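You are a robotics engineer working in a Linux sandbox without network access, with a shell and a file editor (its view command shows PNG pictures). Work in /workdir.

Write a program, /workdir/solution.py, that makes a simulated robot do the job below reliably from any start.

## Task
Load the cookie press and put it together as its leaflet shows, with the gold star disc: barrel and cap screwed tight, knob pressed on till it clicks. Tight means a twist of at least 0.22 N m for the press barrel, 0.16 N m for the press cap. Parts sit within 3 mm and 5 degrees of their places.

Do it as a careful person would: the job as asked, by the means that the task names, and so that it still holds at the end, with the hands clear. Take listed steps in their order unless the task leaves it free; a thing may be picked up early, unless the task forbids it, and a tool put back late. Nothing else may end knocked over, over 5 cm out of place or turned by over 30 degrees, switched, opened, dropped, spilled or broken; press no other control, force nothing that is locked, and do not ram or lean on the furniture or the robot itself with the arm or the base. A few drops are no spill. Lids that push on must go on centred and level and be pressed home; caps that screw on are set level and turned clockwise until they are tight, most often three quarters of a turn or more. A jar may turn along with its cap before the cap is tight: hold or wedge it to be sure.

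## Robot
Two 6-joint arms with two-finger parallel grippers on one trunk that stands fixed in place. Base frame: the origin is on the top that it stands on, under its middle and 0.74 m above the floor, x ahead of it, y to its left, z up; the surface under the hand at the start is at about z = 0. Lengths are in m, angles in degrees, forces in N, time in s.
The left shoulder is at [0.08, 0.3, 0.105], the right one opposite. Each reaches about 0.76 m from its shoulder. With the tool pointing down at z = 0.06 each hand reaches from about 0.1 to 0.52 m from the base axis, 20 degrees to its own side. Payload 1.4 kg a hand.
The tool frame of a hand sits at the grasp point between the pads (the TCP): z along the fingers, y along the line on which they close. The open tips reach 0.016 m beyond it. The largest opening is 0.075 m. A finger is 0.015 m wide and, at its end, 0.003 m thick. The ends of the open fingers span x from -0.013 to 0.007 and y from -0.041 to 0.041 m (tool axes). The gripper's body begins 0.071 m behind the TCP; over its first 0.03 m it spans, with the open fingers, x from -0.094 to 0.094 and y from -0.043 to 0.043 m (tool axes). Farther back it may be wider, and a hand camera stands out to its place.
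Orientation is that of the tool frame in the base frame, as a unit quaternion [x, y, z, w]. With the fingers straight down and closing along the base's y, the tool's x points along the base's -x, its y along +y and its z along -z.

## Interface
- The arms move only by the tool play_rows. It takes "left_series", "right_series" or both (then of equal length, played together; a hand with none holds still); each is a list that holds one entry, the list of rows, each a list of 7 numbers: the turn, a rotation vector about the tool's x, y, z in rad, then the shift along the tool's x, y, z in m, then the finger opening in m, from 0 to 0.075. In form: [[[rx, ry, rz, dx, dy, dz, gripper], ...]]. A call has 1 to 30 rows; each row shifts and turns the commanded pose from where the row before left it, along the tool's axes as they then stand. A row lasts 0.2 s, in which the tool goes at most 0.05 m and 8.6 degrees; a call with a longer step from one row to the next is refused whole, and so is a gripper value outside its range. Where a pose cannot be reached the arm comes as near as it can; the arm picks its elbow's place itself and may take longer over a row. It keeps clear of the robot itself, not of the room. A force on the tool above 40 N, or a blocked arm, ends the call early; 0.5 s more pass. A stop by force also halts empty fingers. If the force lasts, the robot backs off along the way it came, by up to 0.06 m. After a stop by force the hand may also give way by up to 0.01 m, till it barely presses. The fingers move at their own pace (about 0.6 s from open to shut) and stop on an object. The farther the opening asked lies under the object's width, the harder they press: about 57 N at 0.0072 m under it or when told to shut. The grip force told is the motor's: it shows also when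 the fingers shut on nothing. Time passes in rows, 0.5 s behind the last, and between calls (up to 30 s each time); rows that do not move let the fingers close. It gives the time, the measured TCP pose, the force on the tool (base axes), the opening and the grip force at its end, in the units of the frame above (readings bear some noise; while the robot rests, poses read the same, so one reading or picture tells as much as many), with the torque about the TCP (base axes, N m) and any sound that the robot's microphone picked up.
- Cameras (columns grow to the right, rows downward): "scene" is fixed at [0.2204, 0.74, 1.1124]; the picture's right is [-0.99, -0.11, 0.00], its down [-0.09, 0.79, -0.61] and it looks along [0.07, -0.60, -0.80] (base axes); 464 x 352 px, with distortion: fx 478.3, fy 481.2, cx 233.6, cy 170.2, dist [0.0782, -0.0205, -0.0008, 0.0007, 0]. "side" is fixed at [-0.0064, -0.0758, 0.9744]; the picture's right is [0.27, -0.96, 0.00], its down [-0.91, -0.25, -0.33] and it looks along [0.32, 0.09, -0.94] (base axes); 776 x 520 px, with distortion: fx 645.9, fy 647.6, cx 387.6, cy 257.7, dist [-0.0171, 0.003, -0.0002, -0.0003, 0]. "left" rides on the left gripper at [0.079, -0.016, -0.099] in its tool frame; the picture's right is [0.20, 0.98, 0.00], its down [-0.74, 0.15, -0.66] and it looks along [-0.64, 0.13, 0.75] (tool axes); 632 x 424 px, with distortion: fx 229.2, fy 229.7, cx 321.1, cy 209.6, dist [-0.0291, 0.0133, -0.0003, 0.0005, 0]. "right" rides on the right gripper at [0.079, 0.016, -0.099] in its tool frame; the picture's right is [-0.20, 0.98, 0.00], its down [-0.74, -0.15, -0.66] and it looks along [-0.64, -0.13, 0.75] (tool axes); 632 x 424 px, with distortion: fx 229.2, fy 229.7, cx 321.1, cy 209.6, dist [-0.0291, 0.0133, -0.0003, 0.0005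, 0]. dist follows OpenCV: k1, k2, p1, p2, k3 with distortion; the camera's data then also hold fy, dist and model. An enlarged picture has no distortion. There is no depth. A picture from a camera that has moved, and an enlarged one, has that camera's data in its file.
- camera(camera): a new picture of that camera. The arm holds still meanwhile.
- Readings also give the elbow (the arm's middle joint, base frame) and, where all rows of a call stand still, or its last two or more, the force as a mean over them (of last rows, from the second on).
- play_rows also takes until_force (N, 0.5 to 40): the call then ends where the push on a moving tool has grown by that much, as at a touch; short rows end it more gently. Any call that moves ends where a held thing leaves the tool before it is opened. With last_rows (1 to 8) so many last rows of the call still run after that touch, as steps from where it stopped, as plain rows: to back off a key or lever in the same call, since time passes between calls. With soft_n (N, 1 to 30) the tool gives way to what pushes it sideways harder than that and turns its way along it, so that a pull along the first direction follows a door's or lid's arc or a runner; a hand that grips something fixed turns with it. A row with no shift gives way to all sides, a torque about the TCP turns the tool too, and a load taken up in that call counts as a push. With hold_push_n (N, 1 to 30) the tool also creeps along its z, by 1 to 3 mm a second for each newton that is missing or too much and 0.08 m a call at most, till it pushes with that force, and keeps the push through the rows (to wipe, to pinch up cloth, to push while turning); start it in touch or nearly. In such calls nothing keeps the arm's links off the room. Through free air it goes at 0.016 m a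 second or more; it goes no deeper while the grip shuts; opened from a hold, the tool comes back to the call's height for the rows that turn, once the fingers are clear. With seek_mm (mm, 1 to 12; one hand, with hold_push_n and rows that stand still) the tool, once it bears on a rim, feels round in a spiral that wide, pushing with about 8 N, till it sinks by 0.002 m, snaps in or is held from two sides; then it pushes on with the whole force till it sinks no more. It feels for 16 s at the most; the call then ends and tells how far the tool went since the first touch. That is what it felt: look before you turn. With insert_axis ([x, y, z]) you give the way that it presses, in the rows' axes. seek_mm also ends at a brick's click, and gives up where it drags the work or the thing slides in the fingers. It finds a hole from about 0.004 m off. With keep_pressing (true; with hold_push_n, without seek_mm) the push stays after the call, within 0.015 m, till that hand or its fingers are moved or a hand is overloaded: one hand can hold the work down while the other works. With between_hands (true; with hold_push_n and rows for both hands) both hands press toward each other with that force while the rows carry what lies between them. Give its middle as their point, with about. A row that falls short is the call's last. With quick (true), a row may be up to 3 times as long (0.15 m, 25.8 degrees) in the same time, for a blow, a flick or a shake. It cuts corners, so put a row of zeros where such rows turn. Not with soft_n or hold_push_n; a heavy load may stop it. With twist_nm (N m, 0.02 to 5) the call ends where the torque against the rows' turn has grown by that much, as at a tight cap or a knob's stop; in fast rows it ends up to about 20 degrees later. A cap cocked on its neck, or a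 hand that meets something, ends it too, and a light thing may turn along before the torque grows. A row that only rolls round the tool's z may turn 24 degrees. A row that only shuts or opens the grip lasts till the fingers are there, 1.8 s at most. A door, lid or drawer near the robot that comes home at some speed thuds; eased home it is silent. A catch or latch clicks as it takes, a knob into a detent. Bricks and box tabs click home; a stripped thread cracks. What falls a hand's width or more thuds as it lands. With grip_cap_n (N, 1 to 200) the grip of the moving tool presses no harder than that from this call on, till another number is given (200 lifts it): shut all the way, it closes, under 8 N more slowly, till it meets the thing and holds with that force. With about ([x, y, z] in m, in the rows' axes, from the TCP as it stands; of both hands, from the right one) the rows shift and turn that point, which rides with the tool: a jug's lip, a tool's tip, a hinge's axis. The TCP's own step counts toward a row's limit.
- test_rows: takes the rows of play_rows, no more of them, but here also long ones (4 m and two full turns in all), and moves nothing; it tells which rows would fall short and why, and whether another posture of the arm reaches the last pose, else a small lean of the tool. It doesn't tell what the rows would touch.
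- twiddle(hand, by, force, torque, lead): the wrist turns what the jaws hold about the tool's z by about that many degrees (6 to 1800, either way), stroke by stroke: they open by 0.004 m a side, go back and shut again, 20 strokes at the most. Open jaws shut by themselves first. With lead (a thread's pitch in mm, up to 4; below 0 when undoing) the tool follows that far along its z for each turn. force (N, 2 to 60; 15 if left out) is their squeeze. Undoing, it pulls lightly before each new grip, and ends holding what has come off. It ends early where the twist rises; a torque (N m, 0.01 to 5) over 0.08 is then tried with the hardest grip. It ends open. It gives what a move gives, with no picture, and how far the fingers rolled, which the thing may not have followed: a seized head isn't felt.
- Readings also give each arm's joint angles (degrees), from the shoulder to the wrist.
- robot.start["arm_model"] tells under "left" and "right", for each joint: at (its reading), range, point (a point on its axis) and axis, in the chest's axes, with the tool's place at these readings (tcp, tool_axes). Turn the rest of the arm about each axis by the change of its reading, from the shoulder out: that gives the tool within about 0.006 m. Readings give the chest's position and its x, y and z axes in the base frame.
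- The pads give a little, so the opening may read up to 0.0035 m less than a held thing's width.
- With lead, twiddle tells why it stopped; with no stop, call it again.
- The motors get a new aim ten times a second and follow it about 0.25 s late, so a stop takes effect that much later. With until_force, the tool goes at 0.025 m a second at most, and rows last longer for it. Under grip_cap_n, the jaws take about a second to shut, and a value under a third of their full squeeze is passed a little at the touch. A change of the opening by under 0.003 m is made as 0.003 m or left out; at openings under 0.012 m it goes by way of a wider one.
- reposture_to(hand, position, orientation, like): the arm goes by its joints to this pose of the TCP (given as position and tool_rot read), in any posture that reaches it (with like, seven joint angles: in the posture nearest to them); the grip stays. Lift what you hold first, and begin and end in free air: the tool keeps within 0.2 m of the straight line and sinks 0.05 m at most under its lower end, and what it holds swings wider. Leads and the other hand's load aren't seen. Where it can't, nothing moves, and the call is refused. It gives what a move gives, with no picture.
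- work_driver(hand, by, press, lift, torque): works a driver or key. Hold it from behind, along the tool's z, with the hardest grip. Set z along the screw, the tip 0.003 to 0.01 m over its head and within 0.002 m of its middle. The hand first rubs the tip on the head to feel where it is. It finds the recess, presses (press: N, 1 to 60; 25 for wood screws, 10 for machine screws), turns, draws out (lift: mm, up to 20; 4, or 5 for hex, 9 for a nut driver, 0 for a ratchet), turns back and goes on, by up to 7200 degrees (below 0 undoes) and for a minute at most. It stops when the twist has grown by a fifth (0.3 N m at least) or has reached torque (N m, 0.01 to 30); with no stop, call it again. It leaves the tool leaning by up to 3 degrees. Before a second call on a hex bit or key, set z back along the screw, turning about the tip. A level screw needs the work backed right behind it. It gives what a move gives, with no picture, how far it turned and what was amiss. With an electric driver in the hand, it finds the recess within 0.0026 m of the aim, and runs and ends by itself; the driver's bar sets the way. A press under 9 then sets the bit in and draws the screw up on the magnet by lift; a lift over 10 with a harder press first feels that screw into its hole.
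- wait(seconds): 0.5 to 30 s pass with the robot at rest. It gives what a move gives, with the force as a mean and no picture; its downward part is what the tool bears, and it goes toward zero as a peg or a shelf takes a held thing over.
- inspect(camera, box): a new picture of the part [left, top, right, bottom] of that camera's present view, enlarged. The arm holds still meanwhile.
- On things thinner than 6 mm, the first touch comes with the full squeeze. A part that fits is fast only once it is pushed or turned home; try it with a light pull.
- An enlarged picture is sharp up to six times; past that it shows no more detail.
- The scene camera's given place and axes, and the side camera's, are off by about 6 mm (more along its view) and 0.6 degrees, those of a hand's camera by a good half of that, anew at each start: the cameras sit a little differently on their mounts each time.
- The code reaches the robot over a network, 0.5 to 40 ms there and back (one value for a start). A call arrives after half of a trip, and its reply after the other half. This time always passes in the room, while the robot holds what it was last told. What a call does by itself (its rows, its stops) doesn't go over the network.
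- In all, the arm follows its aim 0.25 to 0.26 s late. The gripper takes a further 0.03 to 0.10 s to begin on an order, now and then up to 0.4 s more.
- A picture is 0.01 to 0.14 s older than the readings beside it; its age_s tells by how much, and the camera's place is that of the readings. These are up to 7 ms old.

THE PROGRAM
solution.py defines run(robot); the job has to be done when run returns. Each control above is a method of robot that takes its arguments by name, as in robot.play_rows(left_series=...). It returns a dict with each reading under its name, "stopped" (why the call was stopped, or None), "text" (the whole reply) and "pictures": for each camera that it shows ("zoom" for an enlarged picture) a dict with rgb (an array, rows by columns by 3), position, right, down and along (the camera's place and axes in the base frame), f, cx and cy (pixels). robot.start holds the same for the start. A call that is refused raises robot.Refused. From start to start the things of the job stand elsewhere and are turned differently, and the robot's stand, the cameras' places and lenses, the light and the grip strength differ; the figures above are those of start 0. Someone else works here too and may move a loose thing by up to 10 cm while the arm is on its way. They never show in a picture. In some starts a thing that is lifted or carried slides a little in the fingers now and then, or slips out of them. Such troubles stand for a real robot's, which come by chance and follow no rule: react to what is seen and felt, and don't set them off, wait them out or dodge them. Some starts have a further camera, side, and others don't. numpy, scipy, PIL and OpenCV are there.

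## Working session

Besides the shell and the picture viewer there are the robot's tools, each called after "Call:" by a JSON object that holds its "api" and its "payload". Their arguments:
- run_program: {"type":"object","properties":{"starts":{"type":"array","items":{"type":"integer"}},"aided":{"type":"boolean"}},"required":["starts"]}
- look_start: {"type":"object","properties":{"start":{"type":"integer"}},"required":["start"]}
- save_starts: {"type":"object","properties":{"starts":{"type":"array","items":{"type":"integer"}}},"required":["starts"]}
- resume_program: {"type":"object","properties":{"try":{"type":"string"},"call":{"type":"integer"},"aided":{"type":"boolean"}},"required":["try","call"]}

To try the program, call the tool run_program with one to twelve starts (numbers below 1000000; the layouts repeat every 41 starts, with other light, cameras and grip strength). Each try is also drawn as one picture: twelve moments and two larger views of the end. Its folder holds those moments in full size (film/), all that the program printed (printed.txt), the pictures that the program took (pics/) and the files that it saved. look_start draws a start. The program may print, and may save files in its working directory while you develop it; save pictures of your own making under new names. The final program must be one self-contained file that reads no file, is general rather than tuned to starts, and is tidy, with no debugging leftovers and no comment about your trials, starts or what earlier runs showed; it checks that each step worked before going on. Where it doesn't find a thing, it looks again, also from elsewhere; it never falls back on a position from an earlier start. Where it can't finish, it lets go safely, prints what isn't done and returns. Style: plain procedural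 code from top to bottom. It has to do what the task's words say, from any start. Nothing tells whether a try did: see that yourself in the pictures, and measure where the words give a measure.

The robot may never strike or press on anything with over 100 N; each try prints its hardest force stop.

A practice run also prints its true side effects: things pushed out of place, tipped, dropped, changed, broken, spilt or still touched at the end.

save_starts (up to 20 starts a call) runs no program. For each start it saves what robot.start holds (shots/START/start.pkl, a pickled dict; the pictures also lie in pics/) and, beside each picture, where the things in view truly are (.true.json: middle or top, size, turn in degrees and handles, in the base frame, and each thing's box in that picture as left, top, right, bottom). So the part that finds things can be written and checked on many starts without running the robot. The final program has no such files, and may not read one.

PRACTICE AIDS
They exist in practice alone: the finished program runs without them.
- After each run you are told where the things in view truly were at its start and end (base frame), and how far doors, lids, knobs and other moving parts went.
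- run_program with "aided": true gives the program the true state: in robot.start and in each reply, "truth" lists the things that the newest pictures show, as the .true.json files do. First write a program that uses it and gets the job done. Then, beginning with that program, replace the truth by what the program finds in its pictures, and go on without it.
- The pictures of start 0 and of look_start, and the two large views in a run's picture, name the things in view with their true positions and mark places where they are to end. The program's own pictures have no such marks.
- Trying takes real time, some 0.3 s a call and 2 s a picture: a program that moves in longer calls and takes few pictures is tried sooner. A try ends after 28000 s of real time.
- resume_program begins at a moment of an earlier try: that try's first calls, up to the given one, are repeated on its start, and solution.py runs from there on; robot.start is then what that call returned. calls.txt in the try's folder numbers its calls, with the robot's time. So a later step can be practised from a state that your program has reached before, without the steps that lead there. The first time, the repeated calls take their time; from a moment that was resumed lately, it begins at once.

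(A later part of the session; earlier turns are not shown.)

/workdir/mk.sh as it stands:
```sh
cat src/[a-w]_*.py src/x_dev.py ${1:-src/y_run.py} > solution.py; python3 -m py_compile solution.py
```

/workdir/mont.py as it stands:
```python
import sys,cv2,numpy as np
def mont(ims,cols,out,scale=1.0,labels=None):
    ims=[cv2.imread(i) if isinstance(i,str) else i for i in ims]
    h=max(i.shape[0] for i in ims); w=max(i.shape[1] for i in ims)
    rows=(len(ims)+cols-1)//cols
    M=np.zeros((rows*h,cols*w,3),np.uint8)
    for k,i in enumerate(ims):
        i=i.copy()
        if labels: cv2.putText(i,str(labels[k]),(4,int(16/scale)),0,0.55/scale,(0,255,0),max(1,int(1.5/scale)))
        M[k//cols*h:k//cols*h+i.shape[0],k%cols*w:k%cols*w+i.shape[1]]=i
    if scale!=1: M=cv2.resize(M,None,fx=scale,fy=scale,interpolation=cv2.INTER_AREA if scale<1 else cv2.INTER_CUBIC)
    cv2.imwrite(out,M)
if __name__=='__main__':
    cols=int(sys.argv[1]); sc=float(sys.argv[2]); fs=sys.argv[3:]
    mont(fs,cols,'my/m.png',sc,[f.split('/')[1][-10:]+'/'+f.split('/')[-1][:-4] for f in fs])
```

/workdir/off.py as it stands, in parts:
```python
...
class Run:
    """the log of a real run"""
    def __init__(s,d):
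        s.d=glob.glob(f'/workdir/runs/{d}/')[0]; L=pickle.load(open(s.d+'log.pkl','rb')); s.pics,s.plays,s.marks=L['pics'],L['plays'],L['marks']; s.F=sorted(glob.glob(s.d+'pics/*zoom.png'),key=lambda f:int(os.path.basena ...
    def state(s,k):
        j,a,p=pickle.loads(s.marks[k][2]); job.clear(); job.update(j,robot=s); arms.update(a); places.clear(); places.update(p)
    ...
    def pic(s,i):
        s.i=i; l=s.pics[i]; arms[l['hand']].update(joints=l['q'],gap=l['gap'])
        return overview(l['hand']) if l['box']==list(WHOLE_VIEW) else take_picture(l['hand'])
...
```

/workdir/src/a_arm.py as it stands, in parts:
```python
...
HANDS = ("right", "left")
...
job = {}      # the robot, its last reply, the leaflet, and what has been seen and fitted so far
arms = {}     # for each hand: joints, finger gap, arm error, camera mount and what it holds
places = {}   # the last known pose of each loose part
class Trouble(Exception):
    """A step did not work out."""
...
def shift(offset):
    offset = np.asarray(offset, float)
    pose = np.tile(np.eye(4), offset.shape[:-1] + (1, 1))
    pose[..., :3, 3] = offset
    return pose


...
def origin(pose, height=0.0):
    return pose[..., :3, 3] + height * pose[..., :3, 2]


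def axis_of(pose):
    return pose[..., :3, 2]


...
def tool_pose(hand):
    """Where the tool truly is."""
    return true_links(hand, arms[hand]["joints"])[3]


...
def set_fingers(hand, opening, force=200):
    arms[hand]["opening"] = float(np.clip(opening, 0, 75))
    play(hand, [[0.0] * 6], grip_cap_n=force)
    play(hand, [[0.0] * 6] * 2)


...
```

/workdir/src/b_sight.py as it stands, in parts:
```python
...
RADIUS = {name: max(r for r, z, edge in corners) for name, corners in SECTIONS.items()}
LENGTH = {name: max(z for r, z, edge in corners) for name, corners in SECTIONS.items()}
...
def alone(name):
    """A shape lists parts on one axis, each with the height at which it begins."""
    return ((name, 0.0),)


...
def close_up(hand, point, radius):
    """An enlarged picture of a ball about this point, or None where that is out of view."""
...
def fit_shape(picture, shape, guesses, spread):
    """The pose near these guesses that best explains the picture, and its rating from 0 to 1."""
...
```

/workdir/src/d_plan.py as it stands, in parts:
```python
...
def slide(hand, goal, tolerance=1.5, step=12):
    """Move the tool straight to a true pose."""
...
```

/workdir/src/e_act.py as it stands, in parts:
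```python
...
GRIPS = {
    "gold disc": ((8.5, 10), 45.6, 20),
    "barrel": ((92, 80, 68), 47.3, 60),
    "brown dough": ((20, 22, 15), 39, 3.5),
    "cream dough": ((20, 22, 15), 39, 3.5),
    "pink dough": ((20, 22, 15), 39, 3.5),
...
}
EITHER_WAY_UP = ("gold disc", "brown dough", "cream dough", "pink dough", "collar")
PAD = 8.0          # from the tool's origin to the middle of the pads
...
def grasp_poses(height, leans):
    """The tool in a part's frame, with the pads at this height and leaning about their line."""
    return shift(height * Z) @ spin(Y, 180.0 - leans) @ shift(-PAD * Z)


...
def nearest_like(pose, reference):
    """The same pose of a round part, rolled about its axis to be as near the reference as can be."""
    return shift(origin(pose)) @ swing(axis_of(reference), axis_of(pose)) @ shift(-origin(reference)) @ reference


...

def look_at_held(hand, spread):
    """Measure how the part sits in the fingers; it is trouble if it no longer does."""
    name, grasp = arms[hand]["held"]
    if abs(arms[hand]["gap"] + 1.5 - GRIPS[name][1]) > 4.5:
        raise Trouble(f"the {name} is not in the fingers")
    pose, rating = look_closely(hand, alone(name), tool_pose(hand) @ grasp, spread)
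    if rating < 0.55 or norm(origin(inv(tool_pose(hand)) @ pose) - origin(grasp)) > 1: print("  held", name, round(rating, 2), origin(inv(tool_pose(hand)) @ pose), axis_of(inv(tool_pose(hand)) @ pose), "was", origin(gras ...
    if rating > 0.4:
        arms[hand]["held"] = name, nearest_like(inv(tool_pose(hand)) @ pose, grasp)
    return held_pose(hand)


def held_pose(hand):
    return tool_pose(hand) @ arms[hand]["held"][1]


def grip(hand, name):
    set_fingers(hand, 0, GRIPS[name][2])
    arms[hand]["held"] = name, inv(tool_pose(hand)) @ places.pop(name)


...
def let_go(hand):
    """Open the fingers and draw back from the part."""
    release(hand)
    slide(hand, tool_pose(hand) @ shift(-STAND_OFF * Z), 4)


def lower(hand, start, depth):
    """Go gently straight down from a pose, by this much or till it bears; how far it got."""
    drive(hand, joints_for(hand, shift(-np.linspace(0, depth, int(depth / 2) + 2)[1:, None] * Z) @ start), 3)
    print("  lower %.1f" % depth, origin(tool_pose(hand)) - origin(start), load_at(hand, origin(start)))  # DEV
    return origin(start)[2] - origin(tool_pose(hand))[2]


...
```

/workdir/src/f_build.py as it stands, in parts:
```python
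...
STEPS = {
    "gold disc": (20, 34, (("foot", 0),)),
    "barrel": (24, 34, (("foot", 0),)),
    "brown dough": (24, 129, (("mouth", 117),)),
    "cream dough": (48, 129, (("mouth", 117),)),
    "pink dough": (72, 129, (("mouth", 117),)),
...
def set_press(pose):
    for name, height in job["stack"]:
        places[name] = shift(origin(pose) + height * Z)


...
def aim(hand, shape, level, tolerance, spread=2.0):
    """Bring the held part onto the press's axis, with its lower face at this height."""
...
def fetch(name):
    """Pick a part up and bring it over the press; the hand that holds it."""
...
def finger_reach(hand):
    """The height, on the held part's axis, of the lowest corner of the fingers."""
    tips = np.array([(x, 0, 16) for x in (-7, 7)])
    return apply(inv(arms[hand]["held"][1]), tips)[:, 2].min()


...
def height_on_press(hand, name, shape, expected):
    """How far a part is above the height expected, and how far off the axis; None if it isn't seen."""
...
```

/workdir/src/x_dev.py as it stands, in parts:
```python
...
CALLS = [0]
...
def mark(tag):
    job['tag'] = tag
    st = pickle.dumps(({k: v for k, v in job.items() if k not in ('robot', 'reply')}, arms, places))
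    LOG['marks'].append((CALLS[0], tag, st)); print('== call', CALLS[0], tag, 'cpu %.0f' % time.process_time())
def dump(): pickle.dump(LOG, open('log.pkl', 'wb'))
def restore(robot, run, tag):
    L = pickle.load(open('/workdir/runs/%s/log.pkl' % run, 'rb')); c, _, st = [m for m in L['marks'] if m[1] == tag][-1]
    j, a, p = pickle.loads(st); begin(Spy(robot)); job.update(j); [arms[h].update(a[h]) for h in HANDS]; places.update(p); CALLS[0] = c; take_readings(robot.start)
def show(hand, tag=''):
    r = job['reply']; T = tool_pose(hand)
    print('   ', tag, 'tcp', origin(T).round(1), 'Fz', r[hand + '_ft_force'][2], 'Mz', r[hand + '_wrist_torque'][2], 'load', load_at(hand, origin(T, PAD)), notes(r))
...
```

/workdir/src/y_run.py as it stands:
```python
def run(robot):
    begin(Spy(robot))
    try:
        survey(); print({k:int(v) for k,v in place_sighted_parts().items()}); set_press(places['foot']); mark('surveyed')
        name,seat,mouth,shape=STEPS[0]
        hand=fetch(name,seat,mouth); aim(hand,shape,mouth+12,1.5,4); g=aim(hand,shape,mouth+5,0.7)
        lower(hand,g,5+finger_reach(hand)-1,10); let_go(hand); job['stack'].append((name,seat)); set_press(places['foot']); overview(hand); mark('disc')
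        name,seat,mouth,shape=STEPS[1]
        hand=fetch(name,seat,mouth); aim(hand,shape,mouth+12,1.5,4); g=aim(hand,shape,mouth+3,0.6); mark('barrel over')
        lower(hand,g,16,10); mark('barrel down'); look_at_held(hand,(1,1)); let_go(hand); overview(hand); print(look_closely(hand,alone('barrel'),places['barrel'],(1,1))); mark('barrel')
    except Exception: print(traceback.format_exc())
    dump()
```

View /workdir/runs/022_start0/film.png

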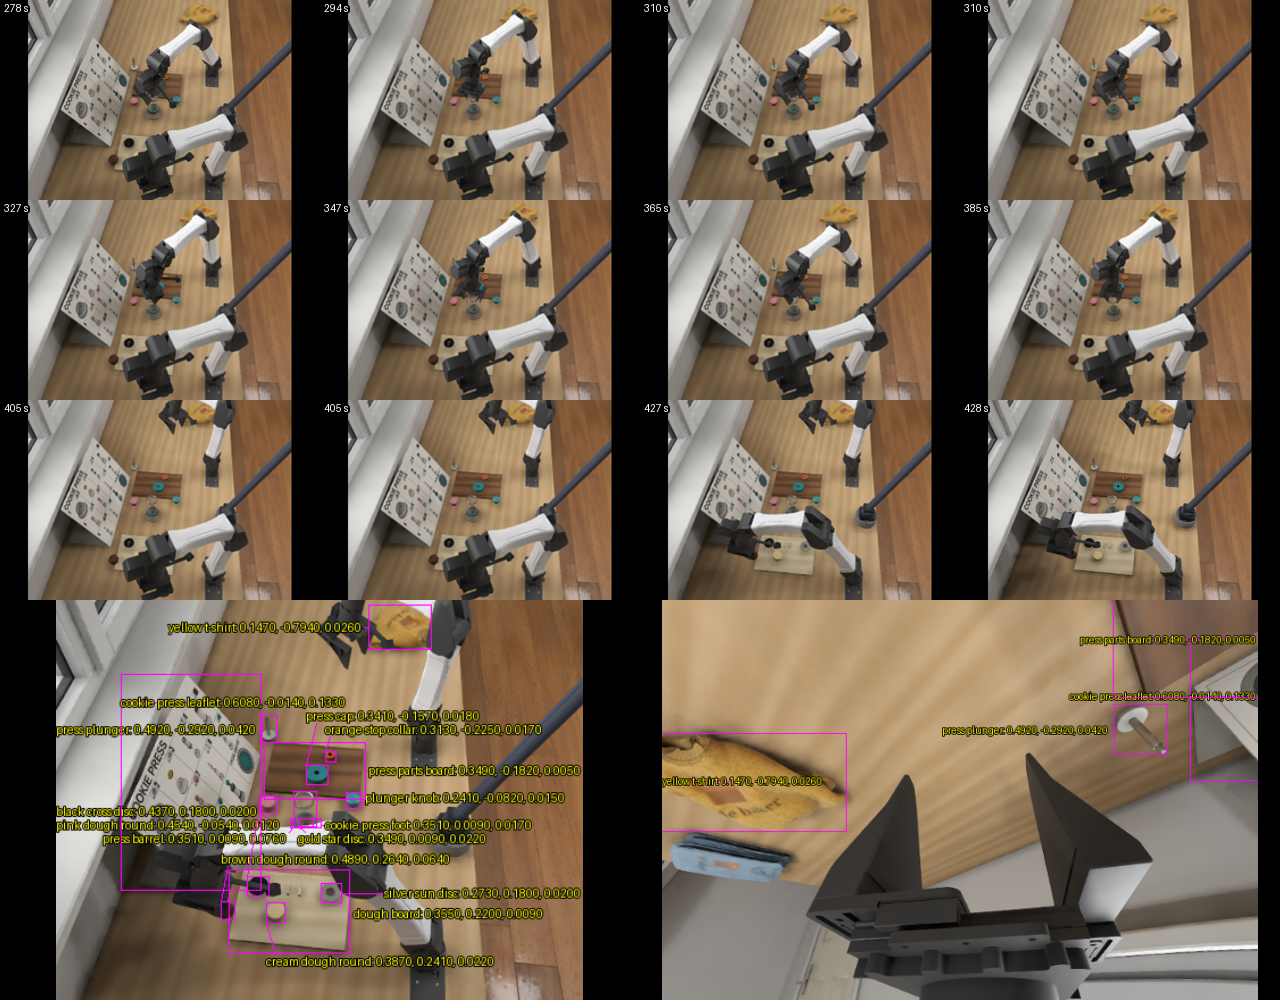

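```bash
cd /workdir && cat > e6.py <<'E'
def run(robot):
    restore(robot,'022_start0','barrel'); hand='left'; CALLS[0]=461
    for h in HANDS: arms[h]['command']=arms[h]['joints']
    arms[hand]['opening']=57.
    try:
        for g in (42,38.5,35.5,32.5,42,36.5,42,35.5):
            set_fingers(hand,g,200 if g>40 else 200); show(hand,'ask %.1f gap %.1f grip %.1f'%(g,arms[hand]['gap'],job['reply']['left_grasp_force']))
            if g in (38.5,32.5): close_up(hand,origin(tool_pose(hand),12),35)
        slide(hand,shift(45*Z)@tool_pose(hand),4); show(hand,'gap %.1f grip %.1f'%(arms[hand]['gap'],job['reply']['left_grasp_force'])); close_up(hand,origin(tool_pose(hand),12),35)
    except Exception: print(traceback.format_exc())
    dump()
E
sh mk.sh e6.py
```

```text
(no output)
```

Call:
{"api": "resume_program", "payload": {"try": "022_start0", "call": 461}}

```text
start 0: the program ran to its end; ended at 440 s after 21 calls; force stops 0; side effects: press cocoa is still touched; picture: runs/023_start0/film.png
truly, at the start (base frame, m): cookie press foot middle [0.348, -0.004, 0.017], turned -41.0 degrees; gold star disc middle [0.355, 0.18, 0.02], turned -90.0 degrees; brown dough round middle [0.489, 0.265, 0.019], turned -69.0 degrees; cream dough round middle [0.387, 0.241, 0.022], turned -175.0 degrees; pink dough round middle [0.454, -0.054, 0.012], turned -29.0 degrees; press plunger middle [0.492, -0.292, 0.042], turned 124.0 degrees; orange stop collar middle [0.313, -0.225, 0.017], turned -96.0 degrees; press barrel middle [0.426, -0.222, 0.036], turned 176.0 degrees; press cap middle [0.341, -0.157, 0.018], turned 19.0 degrees; plunger knob middle [0.241, -0.082, 0.015], turned 135.0 degrees; dough board middle [0.355, 0.22, 0.009],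 turned -90.0 degrees; black cross disc middle [0.437, 0.18, 0.02], turned -90.0 degrees; press parts board middle [0.349, -0.182, 0.005], turned -90.0 degrees; silver sun disc middle [0.273, 0.18, 0.02], turned -90.0 degrees; cookie press leaflet middle [0.608, -0.014, 0.133], turned -92.0 degrees
truly, at the end (base frame, m): cookie press foot middle [0.351, 0.009, 0.017], turned -106.0 degrees; gold star disc middle [0.349, 0.009, 0.022], turned -150.0 degrees; brown dough round middle [0.489, 0.263, 0.064], turned -68.0 degrees; cream dough round middle [0.387, 0.241, 0.022], turned -175.0 degrees; pink dough round middle [0.454, -0.054, 0.012], turned -29.0 degrees; press plunger middle [0.492, -0.292, 0.042], turned 124.0 degrees; orange stop collar middle [0.313, -0.225, 0.017], turned -96.0 degrees; press barrel middle [0.351, 0.009, 0.076], turned -59.0 degrees; press cap middle [0.341, -0.157, 0.018], turned 19.0 degrees; plunger knob middle [0.241, -0.082, 0.015], turned 135.0 degrees; black cross disc middle [0.437, 0.18, 0.02], turned -90.0 degrees; dough board middle [0.355, 0.22, 0.009], turned -90.0 degrees; silver sun disc middle [0.273, 0.18, 0.02], turned -90.0 degrees; cookie press leaflet middle [0.608, -0.014, 0.133], turned -92.0 degrees; press parts board middle [0.349, -0.182, 0.005], turned -90.0 degrees; yellow t-shirt middle [0.147, -0.794, 0.026], its own corners (two of the hem, then the upper outer ends) [[0.033, -0.815, 0.002], [0.114, -0.815, 0.001], [0.165, -0.737, 0.004], [0.151, -0.799, 0.027]], the middle of its top edge [0.058, -0.759, 0.004], 23% lying open
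    ask 42.0 gap 42.1 grip 0.1 tcp [491.1 263.7  37.3] Fz 0.2 Mz 0.0 load [-0.09  0.13  0.12 -0.02  0.01  0.  ] 
    ask 38.5 gap 38.9 grip 0.1 tcp [491.3 263.6  37.3] Fz -0.2 Mz 0.01 load [-0.1   0.15  0.12 -0.03  0.   -0.  ] 
  [467] stopped in row 1 (left hand): the held thing left the tool; the commanded pose is now the measured one | stopped in row 1 (left hand): the held thing left the tool; the commanded pose is now the measured one
    ask 35.5 gap 35.4 grip 2.4 tcp [491.2 263.2  37.2] Fz 0.6 Mz -0.02 load [ 0.  0.  0. -0.  0.  0.] 
  [469] stopped in row 1 (left hand): the held thing left the tool; the commanded pose is now the measured one | stopped in row 1 (left hand): the held thing left the tool; the commanded pose is now the measured one
    ask 32.5 gap 32.4 grip 5.9 tcp [491.2 263.4  37.2] Fz 0.7 Mz -0.03 load [ 0.   -0.02 -0.    0.   -0.    0.  ] 
    ask 42.0 gap 42.4 grip 0.1 tcp [491.2 263.5  37.2] Fz -0.9 Mz 0.0 load [ 0.   -0.04 -0.    0.01 -0.    0.  ] 
  [474] stopped in row 1 (left hand): the held thing left the tool; the commanded pose is now the measured one | stopped in row 1 (left hand): the held thing left the tool; the commanded pose is now the measured one
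    ask 36.5 gap 36.7 grip 1.0 tcp [491.2 263.5  37.2] Fz -0.1 Mz -0.02 load [ 0.  0.  0. -0.  0.  0.] 
    ask 42.0 gap 41.6 grip 0.0 tcp [491.2 263.5  37.2] Fz 0.3 Mz 0.03 load [ 0.  0.  0. -0.  0.  0.] 
    ask 35.5 gap 35.9 grip 2.1 tcp [491.2 263.5  37.1] Fz 0.5 Mz 0.01 load [-0.1   0.01  0.16  0.02  0.04  0.01] 
    gap 35.9 grip 1.2 tcp [491.  262.2  83.5] Fz -1.6 Mz 0.01 load [-0.09  0.23  1.38 -0.01 -0.   -0.01]
```

```bash
cd /workdir && d=$(ls -d runs/* | tail -1); python3 mont.py 3 0.7 $(ls $d/pics/*zoom.png | tail -3)
```

```text
(no output)
```

View /workdir/my/m.png

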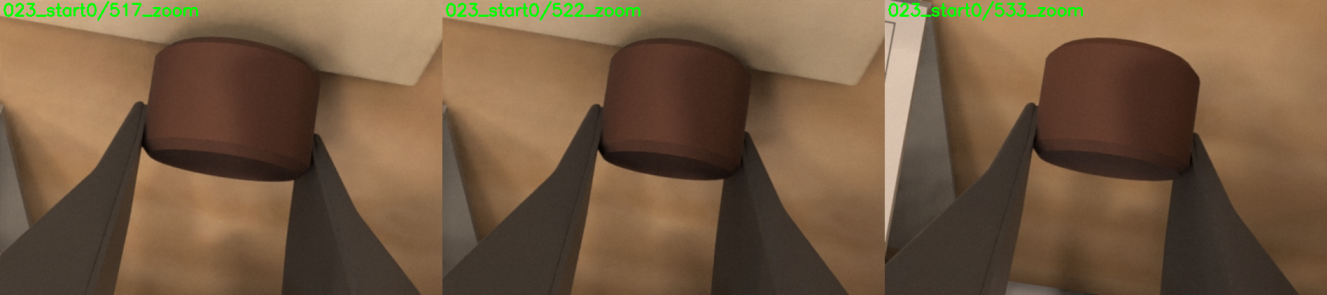

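```bash
cd /workdir
python3 - <<'E'
s=open('off.py').read()
s=s.replace("s.n=int(re.findall","s.F=s.F[len(s.F)-len(s.pics):]; s.n=int(re.findall")
open('off.py','w').write(s)
E
cat > t12.py <<'E'
exec(open('/workdir/off.py').read())
Run('022_start0').state(0); R=Run('023_start0'); job['robot']=R
for i in range(3):
    p=R.pic(i); T=tool_pose('left'); E=p['eye']; out=[]
    g=T@inv(grasp_poses(20,np.array(45)))
    for sy in (1,.95,.9,.85,.8):
      for sx in (1,1.04,1.08):
        p['eye']=T@np.diag([1/sx,1/sy,1/sx,1])@inv(T)@E
        pose,r=fit_shape(p,alone('brown dough'),g,(3,3)); out.append((round(r,3),sy,sx,origin(inv(T)@pose,12).round(1),axis_of(inv(T)@pose).round(2)))
    print(arms['left']['gap'],arms['left']['gap']/39,*sorted(out,key=lambda o:-o[0])[:3],out[0],sep='\n  ')
E
python3 t12.py
```

```text
38.9
  0.9974358974358974
  (np.float64(0.793), 1, 1, array([ 7.1,  0.4, 14.8]), array([-0.71,  0.  , -0.71]))
  (np.float64(0.677), 1, 1.04, array([ 4.4,  0.4, 18.3]), array([-0.71,  0.  , -0.71]))
  (np.float64(0.651), 0.95, 1, array([ 7.3, -0.5, 14.5]), array([-0.7 ,  0.  , -0.71]))
  (np.float64(0.793), 1, 1, array([ 7.1,  0.4, 14.8]), array([-0.71,  0.  , -0.71]))
32.4
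  0.8307692307692307
  (np.float64(0.756), 0.85, 1, array([ 7.1,  0.5, 14.8]), array([-0.71, -0.  , -0.71]))
  (np.float64(0.724), 0.9, 1.08, array([ 1.7,  1.7, 21.7]), array([-0.71, -0.  , -0.71]))
  (np.float64(0.665), 0.9, 1.04, array([ 4.1,  1.5, 18.7]), array([-0.71, -0.  , -0.71]))
  (np.float64(0.53), 1, 1, array([ 7.8,  3.3, 13.8]), array([-0.7 , -0.01, -0.71]))
35.9
  0.9205128205128205
  (np.float64(0.771), 1, 1.08, array([ 1.4,  1.7, 22.2]), array([-0.71, -0.  , -0.71]))
  (np.float64(0.701), 0.95, 1.04, array([ 4.4,  1. , 18.2]), array([-0.71, -0.  , -0.71]))
  (np.float64(0.649), 0.95, 1, array([ 6.5,  0.6, 15.7]), array([-0.7 ,  0.  , -0.71]))
  (np.float64(0.563), 1, 1, array([ 7.2,  1.7, 14.6]), array([-0.71, -0.  , -0.71]))
```

```bash
cd /workdir && python3 - <<'E'
s=open('src/e_act.py').read()
i=s.index('def look_at_held'); j=s.index('def held_pose')
s=s[:i]+'''def look_at_held(hand, spread):
    """Measure how the part sits in the fingers; it is trouble if it no longer does."""
    name, grasp = arms[hand]["held"]
    tool, width = tool_pose(hand), GRIPS[name][1]
    if abs(arms[hand]["gap"] + 1.5 - width) < 4.5:
        picture = close_up(hand, origin(tool @ grasp, LENGTH[name] / 2), np.hypot(RADIUS[name], LENGTH[name] / 2) + 10)
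        if name in SOFT:
            picture["eye"] = tool @ np.diag([1, width / (arms[hand]["gap"] + 0.7), 1, 1]) @ inv(tool) @ picture["eye"]
        for distance, angle in (spread, (5, 12)):
            pose, rating = fit_shape(picture, alone(name), tool @ grasp, (distance, angle))
            if rating < 0.55 or norm(origin(inv(tool) @ pose) - origin(grasp)) > 1: print("  held", name, round(rating, 2), origin(inv(tool) @ pose), axis_of(inv(tool) @ pose), "was", origin(grasp), "gap %.1f" % arms[hand]["gap"])  # DEV
            if rating > 0.5:
                arms[hand]["held"] = name, nearest_like(inv(tool) @ pose, grasp)
                return held_pose(hand)
    raise Trouble(f"the {name} is not in the fingers")


'''+s[j:]
s=s.replace("set_fingers(hand, 0, GRIPS[name][2])","set_fingers(hand, GRIPS[name][1] - 4 if name in SOFT else 0, GRIPS[name][2])")
s=s.replace("39, 3.5)","39, 20)")
s=s.replace('EITHER_WAY_UP = ("gold disc", "brown dough", "cream dough", "pink dough", "collar")','SOFT = ("brown dough", "cream dough", "pink dough")  # these are squashed by 4 mm and no more\nEITHER_WAY_UP = (*SOFT, "gold disc", "collar")')
open('src/e_act.py','w').write(s)
E
cat > e6.py <<'E'
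def run(robot):
    restore(robot,'022_start0','barrel'); hand='right'
    try:
        for name in ('brown dough','cream dough','pink dough','plunger'):
            seat,mouth,shape=STEPS[name]
            hand=fetch(name); aim(hand,shape,mouth+12,1.5,4); g=aim(hand,shape,mouth+3,0.6); mark(name+' over')
            lower(hand,g,3+finger_reach(hand)-2 if 'dough' in name else mouth+3-seat+4); let_go(hand)
            job['stack'].append((name,seat)); set_press(places['foot']); height_on_press(hand,name,shape,seat); mark(name)
    except Exception: print(traceback.format_exc())
    dump()
E
sh mk.sh e6.py
```

```text
(no output)
```

Call:
{"api": "resume_program", "payload": {"try": "022_start0", "call": 440}}

```text
start 0: the program ran to its end; ended at 638 s after 283 calls; force stops 0; side effects: none; picture: runs/024_start0/film.png
truly, at the start (base frame, m): cookie press foot middle [0.348, -0.004, 0.017], turned -41.0 degrees; gold star disc middle [0.355, 0.18, 0.02], turned -90.0 degrees; brown dough round middle [0.489, 0.265, 0.019], turned -69.0 degrees; cream dough round middle [0.387, 0.241, 0.022], turned -175.0 degrees; pink dough round middle [0.454, -0.054, 0.012], turned -29.0 degrees; press plunger middle [0.492, -0.292, 0.042], turned 124.0 degrees; orange stop collar middle [0.313, -0.225, 0.017], turned -96.0 degrees; press barrel middle [0.426, -0.222, 0.036], turned 176.0 degrees; press cap middle [0.341, -0.157, 0.018], turned 19.0 degrees; plunger knob middle [0.241, -0.082, 0.015], turned 135.0 degrees; dough board middle [0.355, 0.22, 0.009], turned -90.0 degrees; black cross disc middle [0.437, 0.18, 0.02], turned -90.0 degrees; press parts board middle [0.349, -0.182, 0.005], turned -90.0 degrees; silver sun disc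 middle [0.273, 0.18, 0.02], turned -90.0 degrees; cookie press leaflet middle [0.608, -0.014, 0.133], turned -92.0 degrees
truly, at the end (base frame, m): cookie press foot middle [0.351, 0.009, 0.017], turned -106.0 degrees; gold star disc middle [0.349, 0.009, 0.022], turned -150.0 degrees; brown dough round middle [0.351, 0.01, 0.036], turned -112.0 degrees; cream dough round middle [0.35, 0.009, 0.06], turned 161.0 degrees; pink dough round middle [0.35, 0.01, 0.084], turned -5.0 degrees; press plunger middle [0.351, 0.01, 0.137], turned 173.0 degrees; press barrel middle [0.351, 0.009, 0.076], turned -59.0 degrees; press cap middle [0.341, -0.157, 0.018], turned 19.0 degrees; plunger knob middle [0.241, -0.082, 0.015], turned 135.0 degrees; press parts board middle [0.349, -0.182, 0.005], turned -90.0 degrees; silver sun disc middle [0.273, 0.18, 0.02], turned -90.0 degrees; black cross disc middle [0.437, 0.18, 0.02], turned -90.0 degrees; cookie press leaflet middle [0.608, -0.014, 0.133], turned -92.0 degrees; dough board middle [0.355, 0.22, 0.009], turned -90.0 degrees
1 -1.17] 0.08 press [352.25   6.03  -0.28] [ 0.49 -0.54]
  aim 132 0.65 [0.61 1.46 1.34] 0.15 press [353.42   7.22  -0.03] [ 0.43 -0.56]
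== call 613 cream dough over cpu 15
  lower 8.3 [-0.52  0.27 -9.05] [ 0.02  0.02  0.23  0.04 -0.02  0.  ]
  height cream dough 0.73 0.64 [ 0.01  1.09 47.3 ] [ 1.48  1.08 49.38] 0.2
== call 622 cream dough cpu 15
  plan pink dough ('right', array([32., 27., 97., 25.,  2.,  1.]), array([46., 15., 85., 49., -3., -7.]), -31, 20, array([353.,   7., 126.])) 2.5
  see pink dough 0.86 [1.12 1.04 3.86] 0.4
  see pink dough 0.82 [0.18 0.18 0.96] 0.1
  [642] stopped in row 1 (right hand): the held thing left the tool; the commanded pose is now the measured one | stopped in row 1 (right hand): the held thing left the tool; the commanded pose is now the measured one
  [643] stopped in row 1 (right hand): the held thing left the tool; the commanded pose is now the measured one | stopped in row 1 (right hand): the held thing left the tool; the commanded pose is now the measured one
  held pink dough 0.79 [10.27 -0.3  26.27] [-0.52 -0.   -0.86] was [11.04  0.08 25.33] gap 34.8
  aim 141 0.74 [-2.12  4.16 -7.37] 0.16 press [351.25   9.44   0.67] [0.14 0.25]
  aim 141 0.72 [1.08 0.56 1.37] 0.11 press [351.41   9.45   0.83] [0.28 0.38]
  aim 132 0.72 [ 1.11  0.54 -7.7 ] 0.13 press [351.43   9.44   0.77] [0.3  0.36]
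  aim 132 0.72 [-0.15  0.47  1.03] 0.4 press [351.28   9.66   0.93] [0.54 0.28]
== call 669 pink dough over cpu 19
  lower 11.5 [  0.35  -1.73 -13.49] [-0.25  0.11  0.55 -0.01  0.    0.01]
  height pink dough 0.77 0.46 [ 0.   -0.78 71.26] [ 2.98 -0.76 74.31] 0.8
== call 677 pink dough cpu 20
  plan plunger ('right', array([  1.,  19., 101.,  29.,  -1.,  -4.]), array([46., 15., 82., 51., -3., -6.]), -31, 58, array([351.,  10.,  97.])) 2.7
  see plunger 0.83 [-0.69 -3.15  3.04] 0.3
  see plunger 0.82 [-0.57  0.44  0.8 ] 0.1
  held plunger 0.85 [28.64 -0.57 55.75] [-0.51  0.   -0.86] was [29.34  0.65 56.03] gap 10.0
  aim 141 0.74 [ 0.8   0.19 -7.83] 0.34 press [351.34   8.96   0.32] [0.52 0.68]
  aim 141 0.69 [ 0.17 -0.69 -0.1 ] 0.15 press [351.52   8.58   0.34] [0.72 0.66]
  aim 132 0.72 [ 0.1  -0.75 -9.1 ] 0.17 press [351.51   8.56   0.35] [0.67 0.7 ]
  aim 132 0.7 [-0.14 -0.13 -0.65] 0.34 press [352.07   8.41   0.29] [0.87 0.87]
== call 715 plunger over cpu 24
  lower 40.0 [  1.15   0.62 -36.5 ] [ 0.11  0.3  -1.04  0.02 -0.04 -0.  ]
  height plunger 0.7 0.66 [ 0.    0.36 96.95] [-1.53  0.36 95.9 ] 0.7
== call 723 plunger cpu 24
```

```bash
cd /workdir && head -n -16 $(ls -d runs/* | tail -1)/printed.txt | cut -c1-170
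```

```text
  plan brown dough ('left', array([-2., 30., 87., 44.,  5., -3.]), array([-42.,  -3., 110.,  26.,   9.,   2.]), -45, 20, array([351.,   8., 127.])) 2.8
  see brown dough 0.71 [-0.09 -0.7   1.98] 0.2
  see brown dough 0.75 [ 0.09 -0.33  0.2 ] 0.0
  aim 141 0.67 [-0.27 -3.11 -9.32] 0.25 press [351.97   5.77   0.37] [ 0.39 -0.33]
  aim 141 0.62 [ 0.9  -0.3  -0.08] 0.25 press [352.63   6.53   0.18] [ 0.39 -0.39]
  aim 132 0.63 [ 0.85 -0.28 -9.12] 0.28 press [352.62   6.52   0.13] [ 0.4  -0.38]
  aim 132 0.59 [ 0.49 -0.85  0.42] 0.17 press [352.39   6.38   0.57] [ 0.32 -0.52]
  aim 132 0.59 [-0.9  -0.54 -0.68] 0.41 press [351.9    5.53   0.72] [-0.17 -0.09]
  aim 132 0.6 [-0.24  1.06  0.38] 0.38 press [351.94   6.77   0.95] [0.14 0.28]
  aim 132 0.59 [-0.04 -0.91  0.62] 0.49 press [351.31   5.6    0.93] [-0.39 -0.41]
  aim 132 0.6 [0.5  1.65 0.84] 0.45 press [352.34   6.66   1.05] [-0.01  0.08]
== call 521 brown dough over cpu 7
  lower 9.6 [-0.37  0.58 -9.26] [ 0.3  -0.42 -0.4  -0.02 -0.04  0.01]
  height brown dough 0.65 0.49 [ 0.   -0.82 23.37] [ 1.93 -0.82 25.25] 0.5
== call 529 brown dough cpu 7
  plan cream dough ('left', array([ -8.,   3., 123.,  28.,   4.,  -2.]), array([-44.,  16.,  80.,  58.,   2.,  -8.]), -24, 20, array([352.,   7., 127.])) 2.6
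  see cream dough 0.72 [0.6  1.46 1.19] 0.3
  see cream dough 0.7 [ 0.13 -0.36 -0.14] 0.1
  [541] stopped in row 1 (left hand): the held thing left the tool; the commanded pose is now the measured one | stopped in row 1 (left hand): the held thing left the too
  aim 141 0.7 [ -0.6   -2.17 -12.39] 0.22 press [352.09   6.08  -0.68] [ 0.33 -0.4 ]
  aim 141 0.67 [ 1.85 -0.34  0.82] 0.29 press [352.95   7.28  -0.69] [ 0.4  -0.64]
  aim 141 0.65 [-0.1  -1.37  1.97] 0.48 press [353.37   6.98  -0.17] [ 0.36 -0.38]
  aim 132 0.67 [-0.17 -1.34 -7.06] 0.44 press [353.32   6.99  -0.19] [ 0.4  -0.42]
  aim 132 0.65 [-0.19 -0.84 -1.14] 0.17 press [353.08   6.62  -0.07] [ 0.61 -0.45]
  aim 132 0.65 [-0.68 -0.44 -0.98] 0.1 press [352.55   6.45  -0.11] [ 0.52 -0.44]
  aim 132 0.65 [-0.54 -0.54 -0.4 ] 0.14 press [351.98   5.87  -0.45] [ 0.6  -0.44]
  aim 132 0.66 [ 1.21  0.21 -1.17] 0.08 press [352.25   6.03  -0.28] [ 0.49 -0.54]
  aim 132 0.65 [0.61 1.46 1.34] 0.15 press [353.42   7.22  -0.03] [ 0.43 -0.56]
== call 613 cream dough over cpu 15
  lower 8.3 [-0.52  0.27 -9.05] [ 0.02  0.02  0.23  0.04 -0.02  0.  ]
  height cream dough 0.73 0.64 [ 0.01  1.09 47.3 ] [ 1.48  1.08 49.38] 0.2
== call 622 cream dough cpu 15
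  plan pink dough ('right', array([32., 27., 97., 25.,  2.,  1.]), array([46., 15., 85., 49., -3., -7.]), -31, 20, array([353.,   7., 126.])) 2.5
  see pink dough 0.86 [1.12 1.04 3.86] 0.4
  see pink dough 0.82 [0.18 0.18 0.96] 0.1
  [642] stopped in row 1 (right hand): the held thing left the tool; the commanded pose is now the measured one | stopped in row 1 (right hand): the held thing left the t
  [643] stopped in row 1 (right hand): the held thing left the tool; the commanded pose is now the measured one | stopped in row 1 (right hand): the held thing left the t
  held pink dough 0.79 [10.27 -0.3  26.27] [-0.52 -0.   -0.86] was [11.04  0.08 25.33] gap 34.8
  aim 141 0.74 [-2.12  4.16 -7.37] 0.16 press [351.25   9.44   0.67] [0.14 0.25]
  aim 141 0.72 [1.08 0.56 1.37] 0.11 press [351.41   9.45   0.83] [0.28 0.38]
  aim 132 0.72 [ 1.11  0.54 -7.7 ] 0.13 press [351.43   9.44   0.77] [0.3  0.36]
  aim 132 0.72 [-0.15  0.47  1.03] 0.4 press [351.28   9.66   0.93] [0.54 0.28]
```

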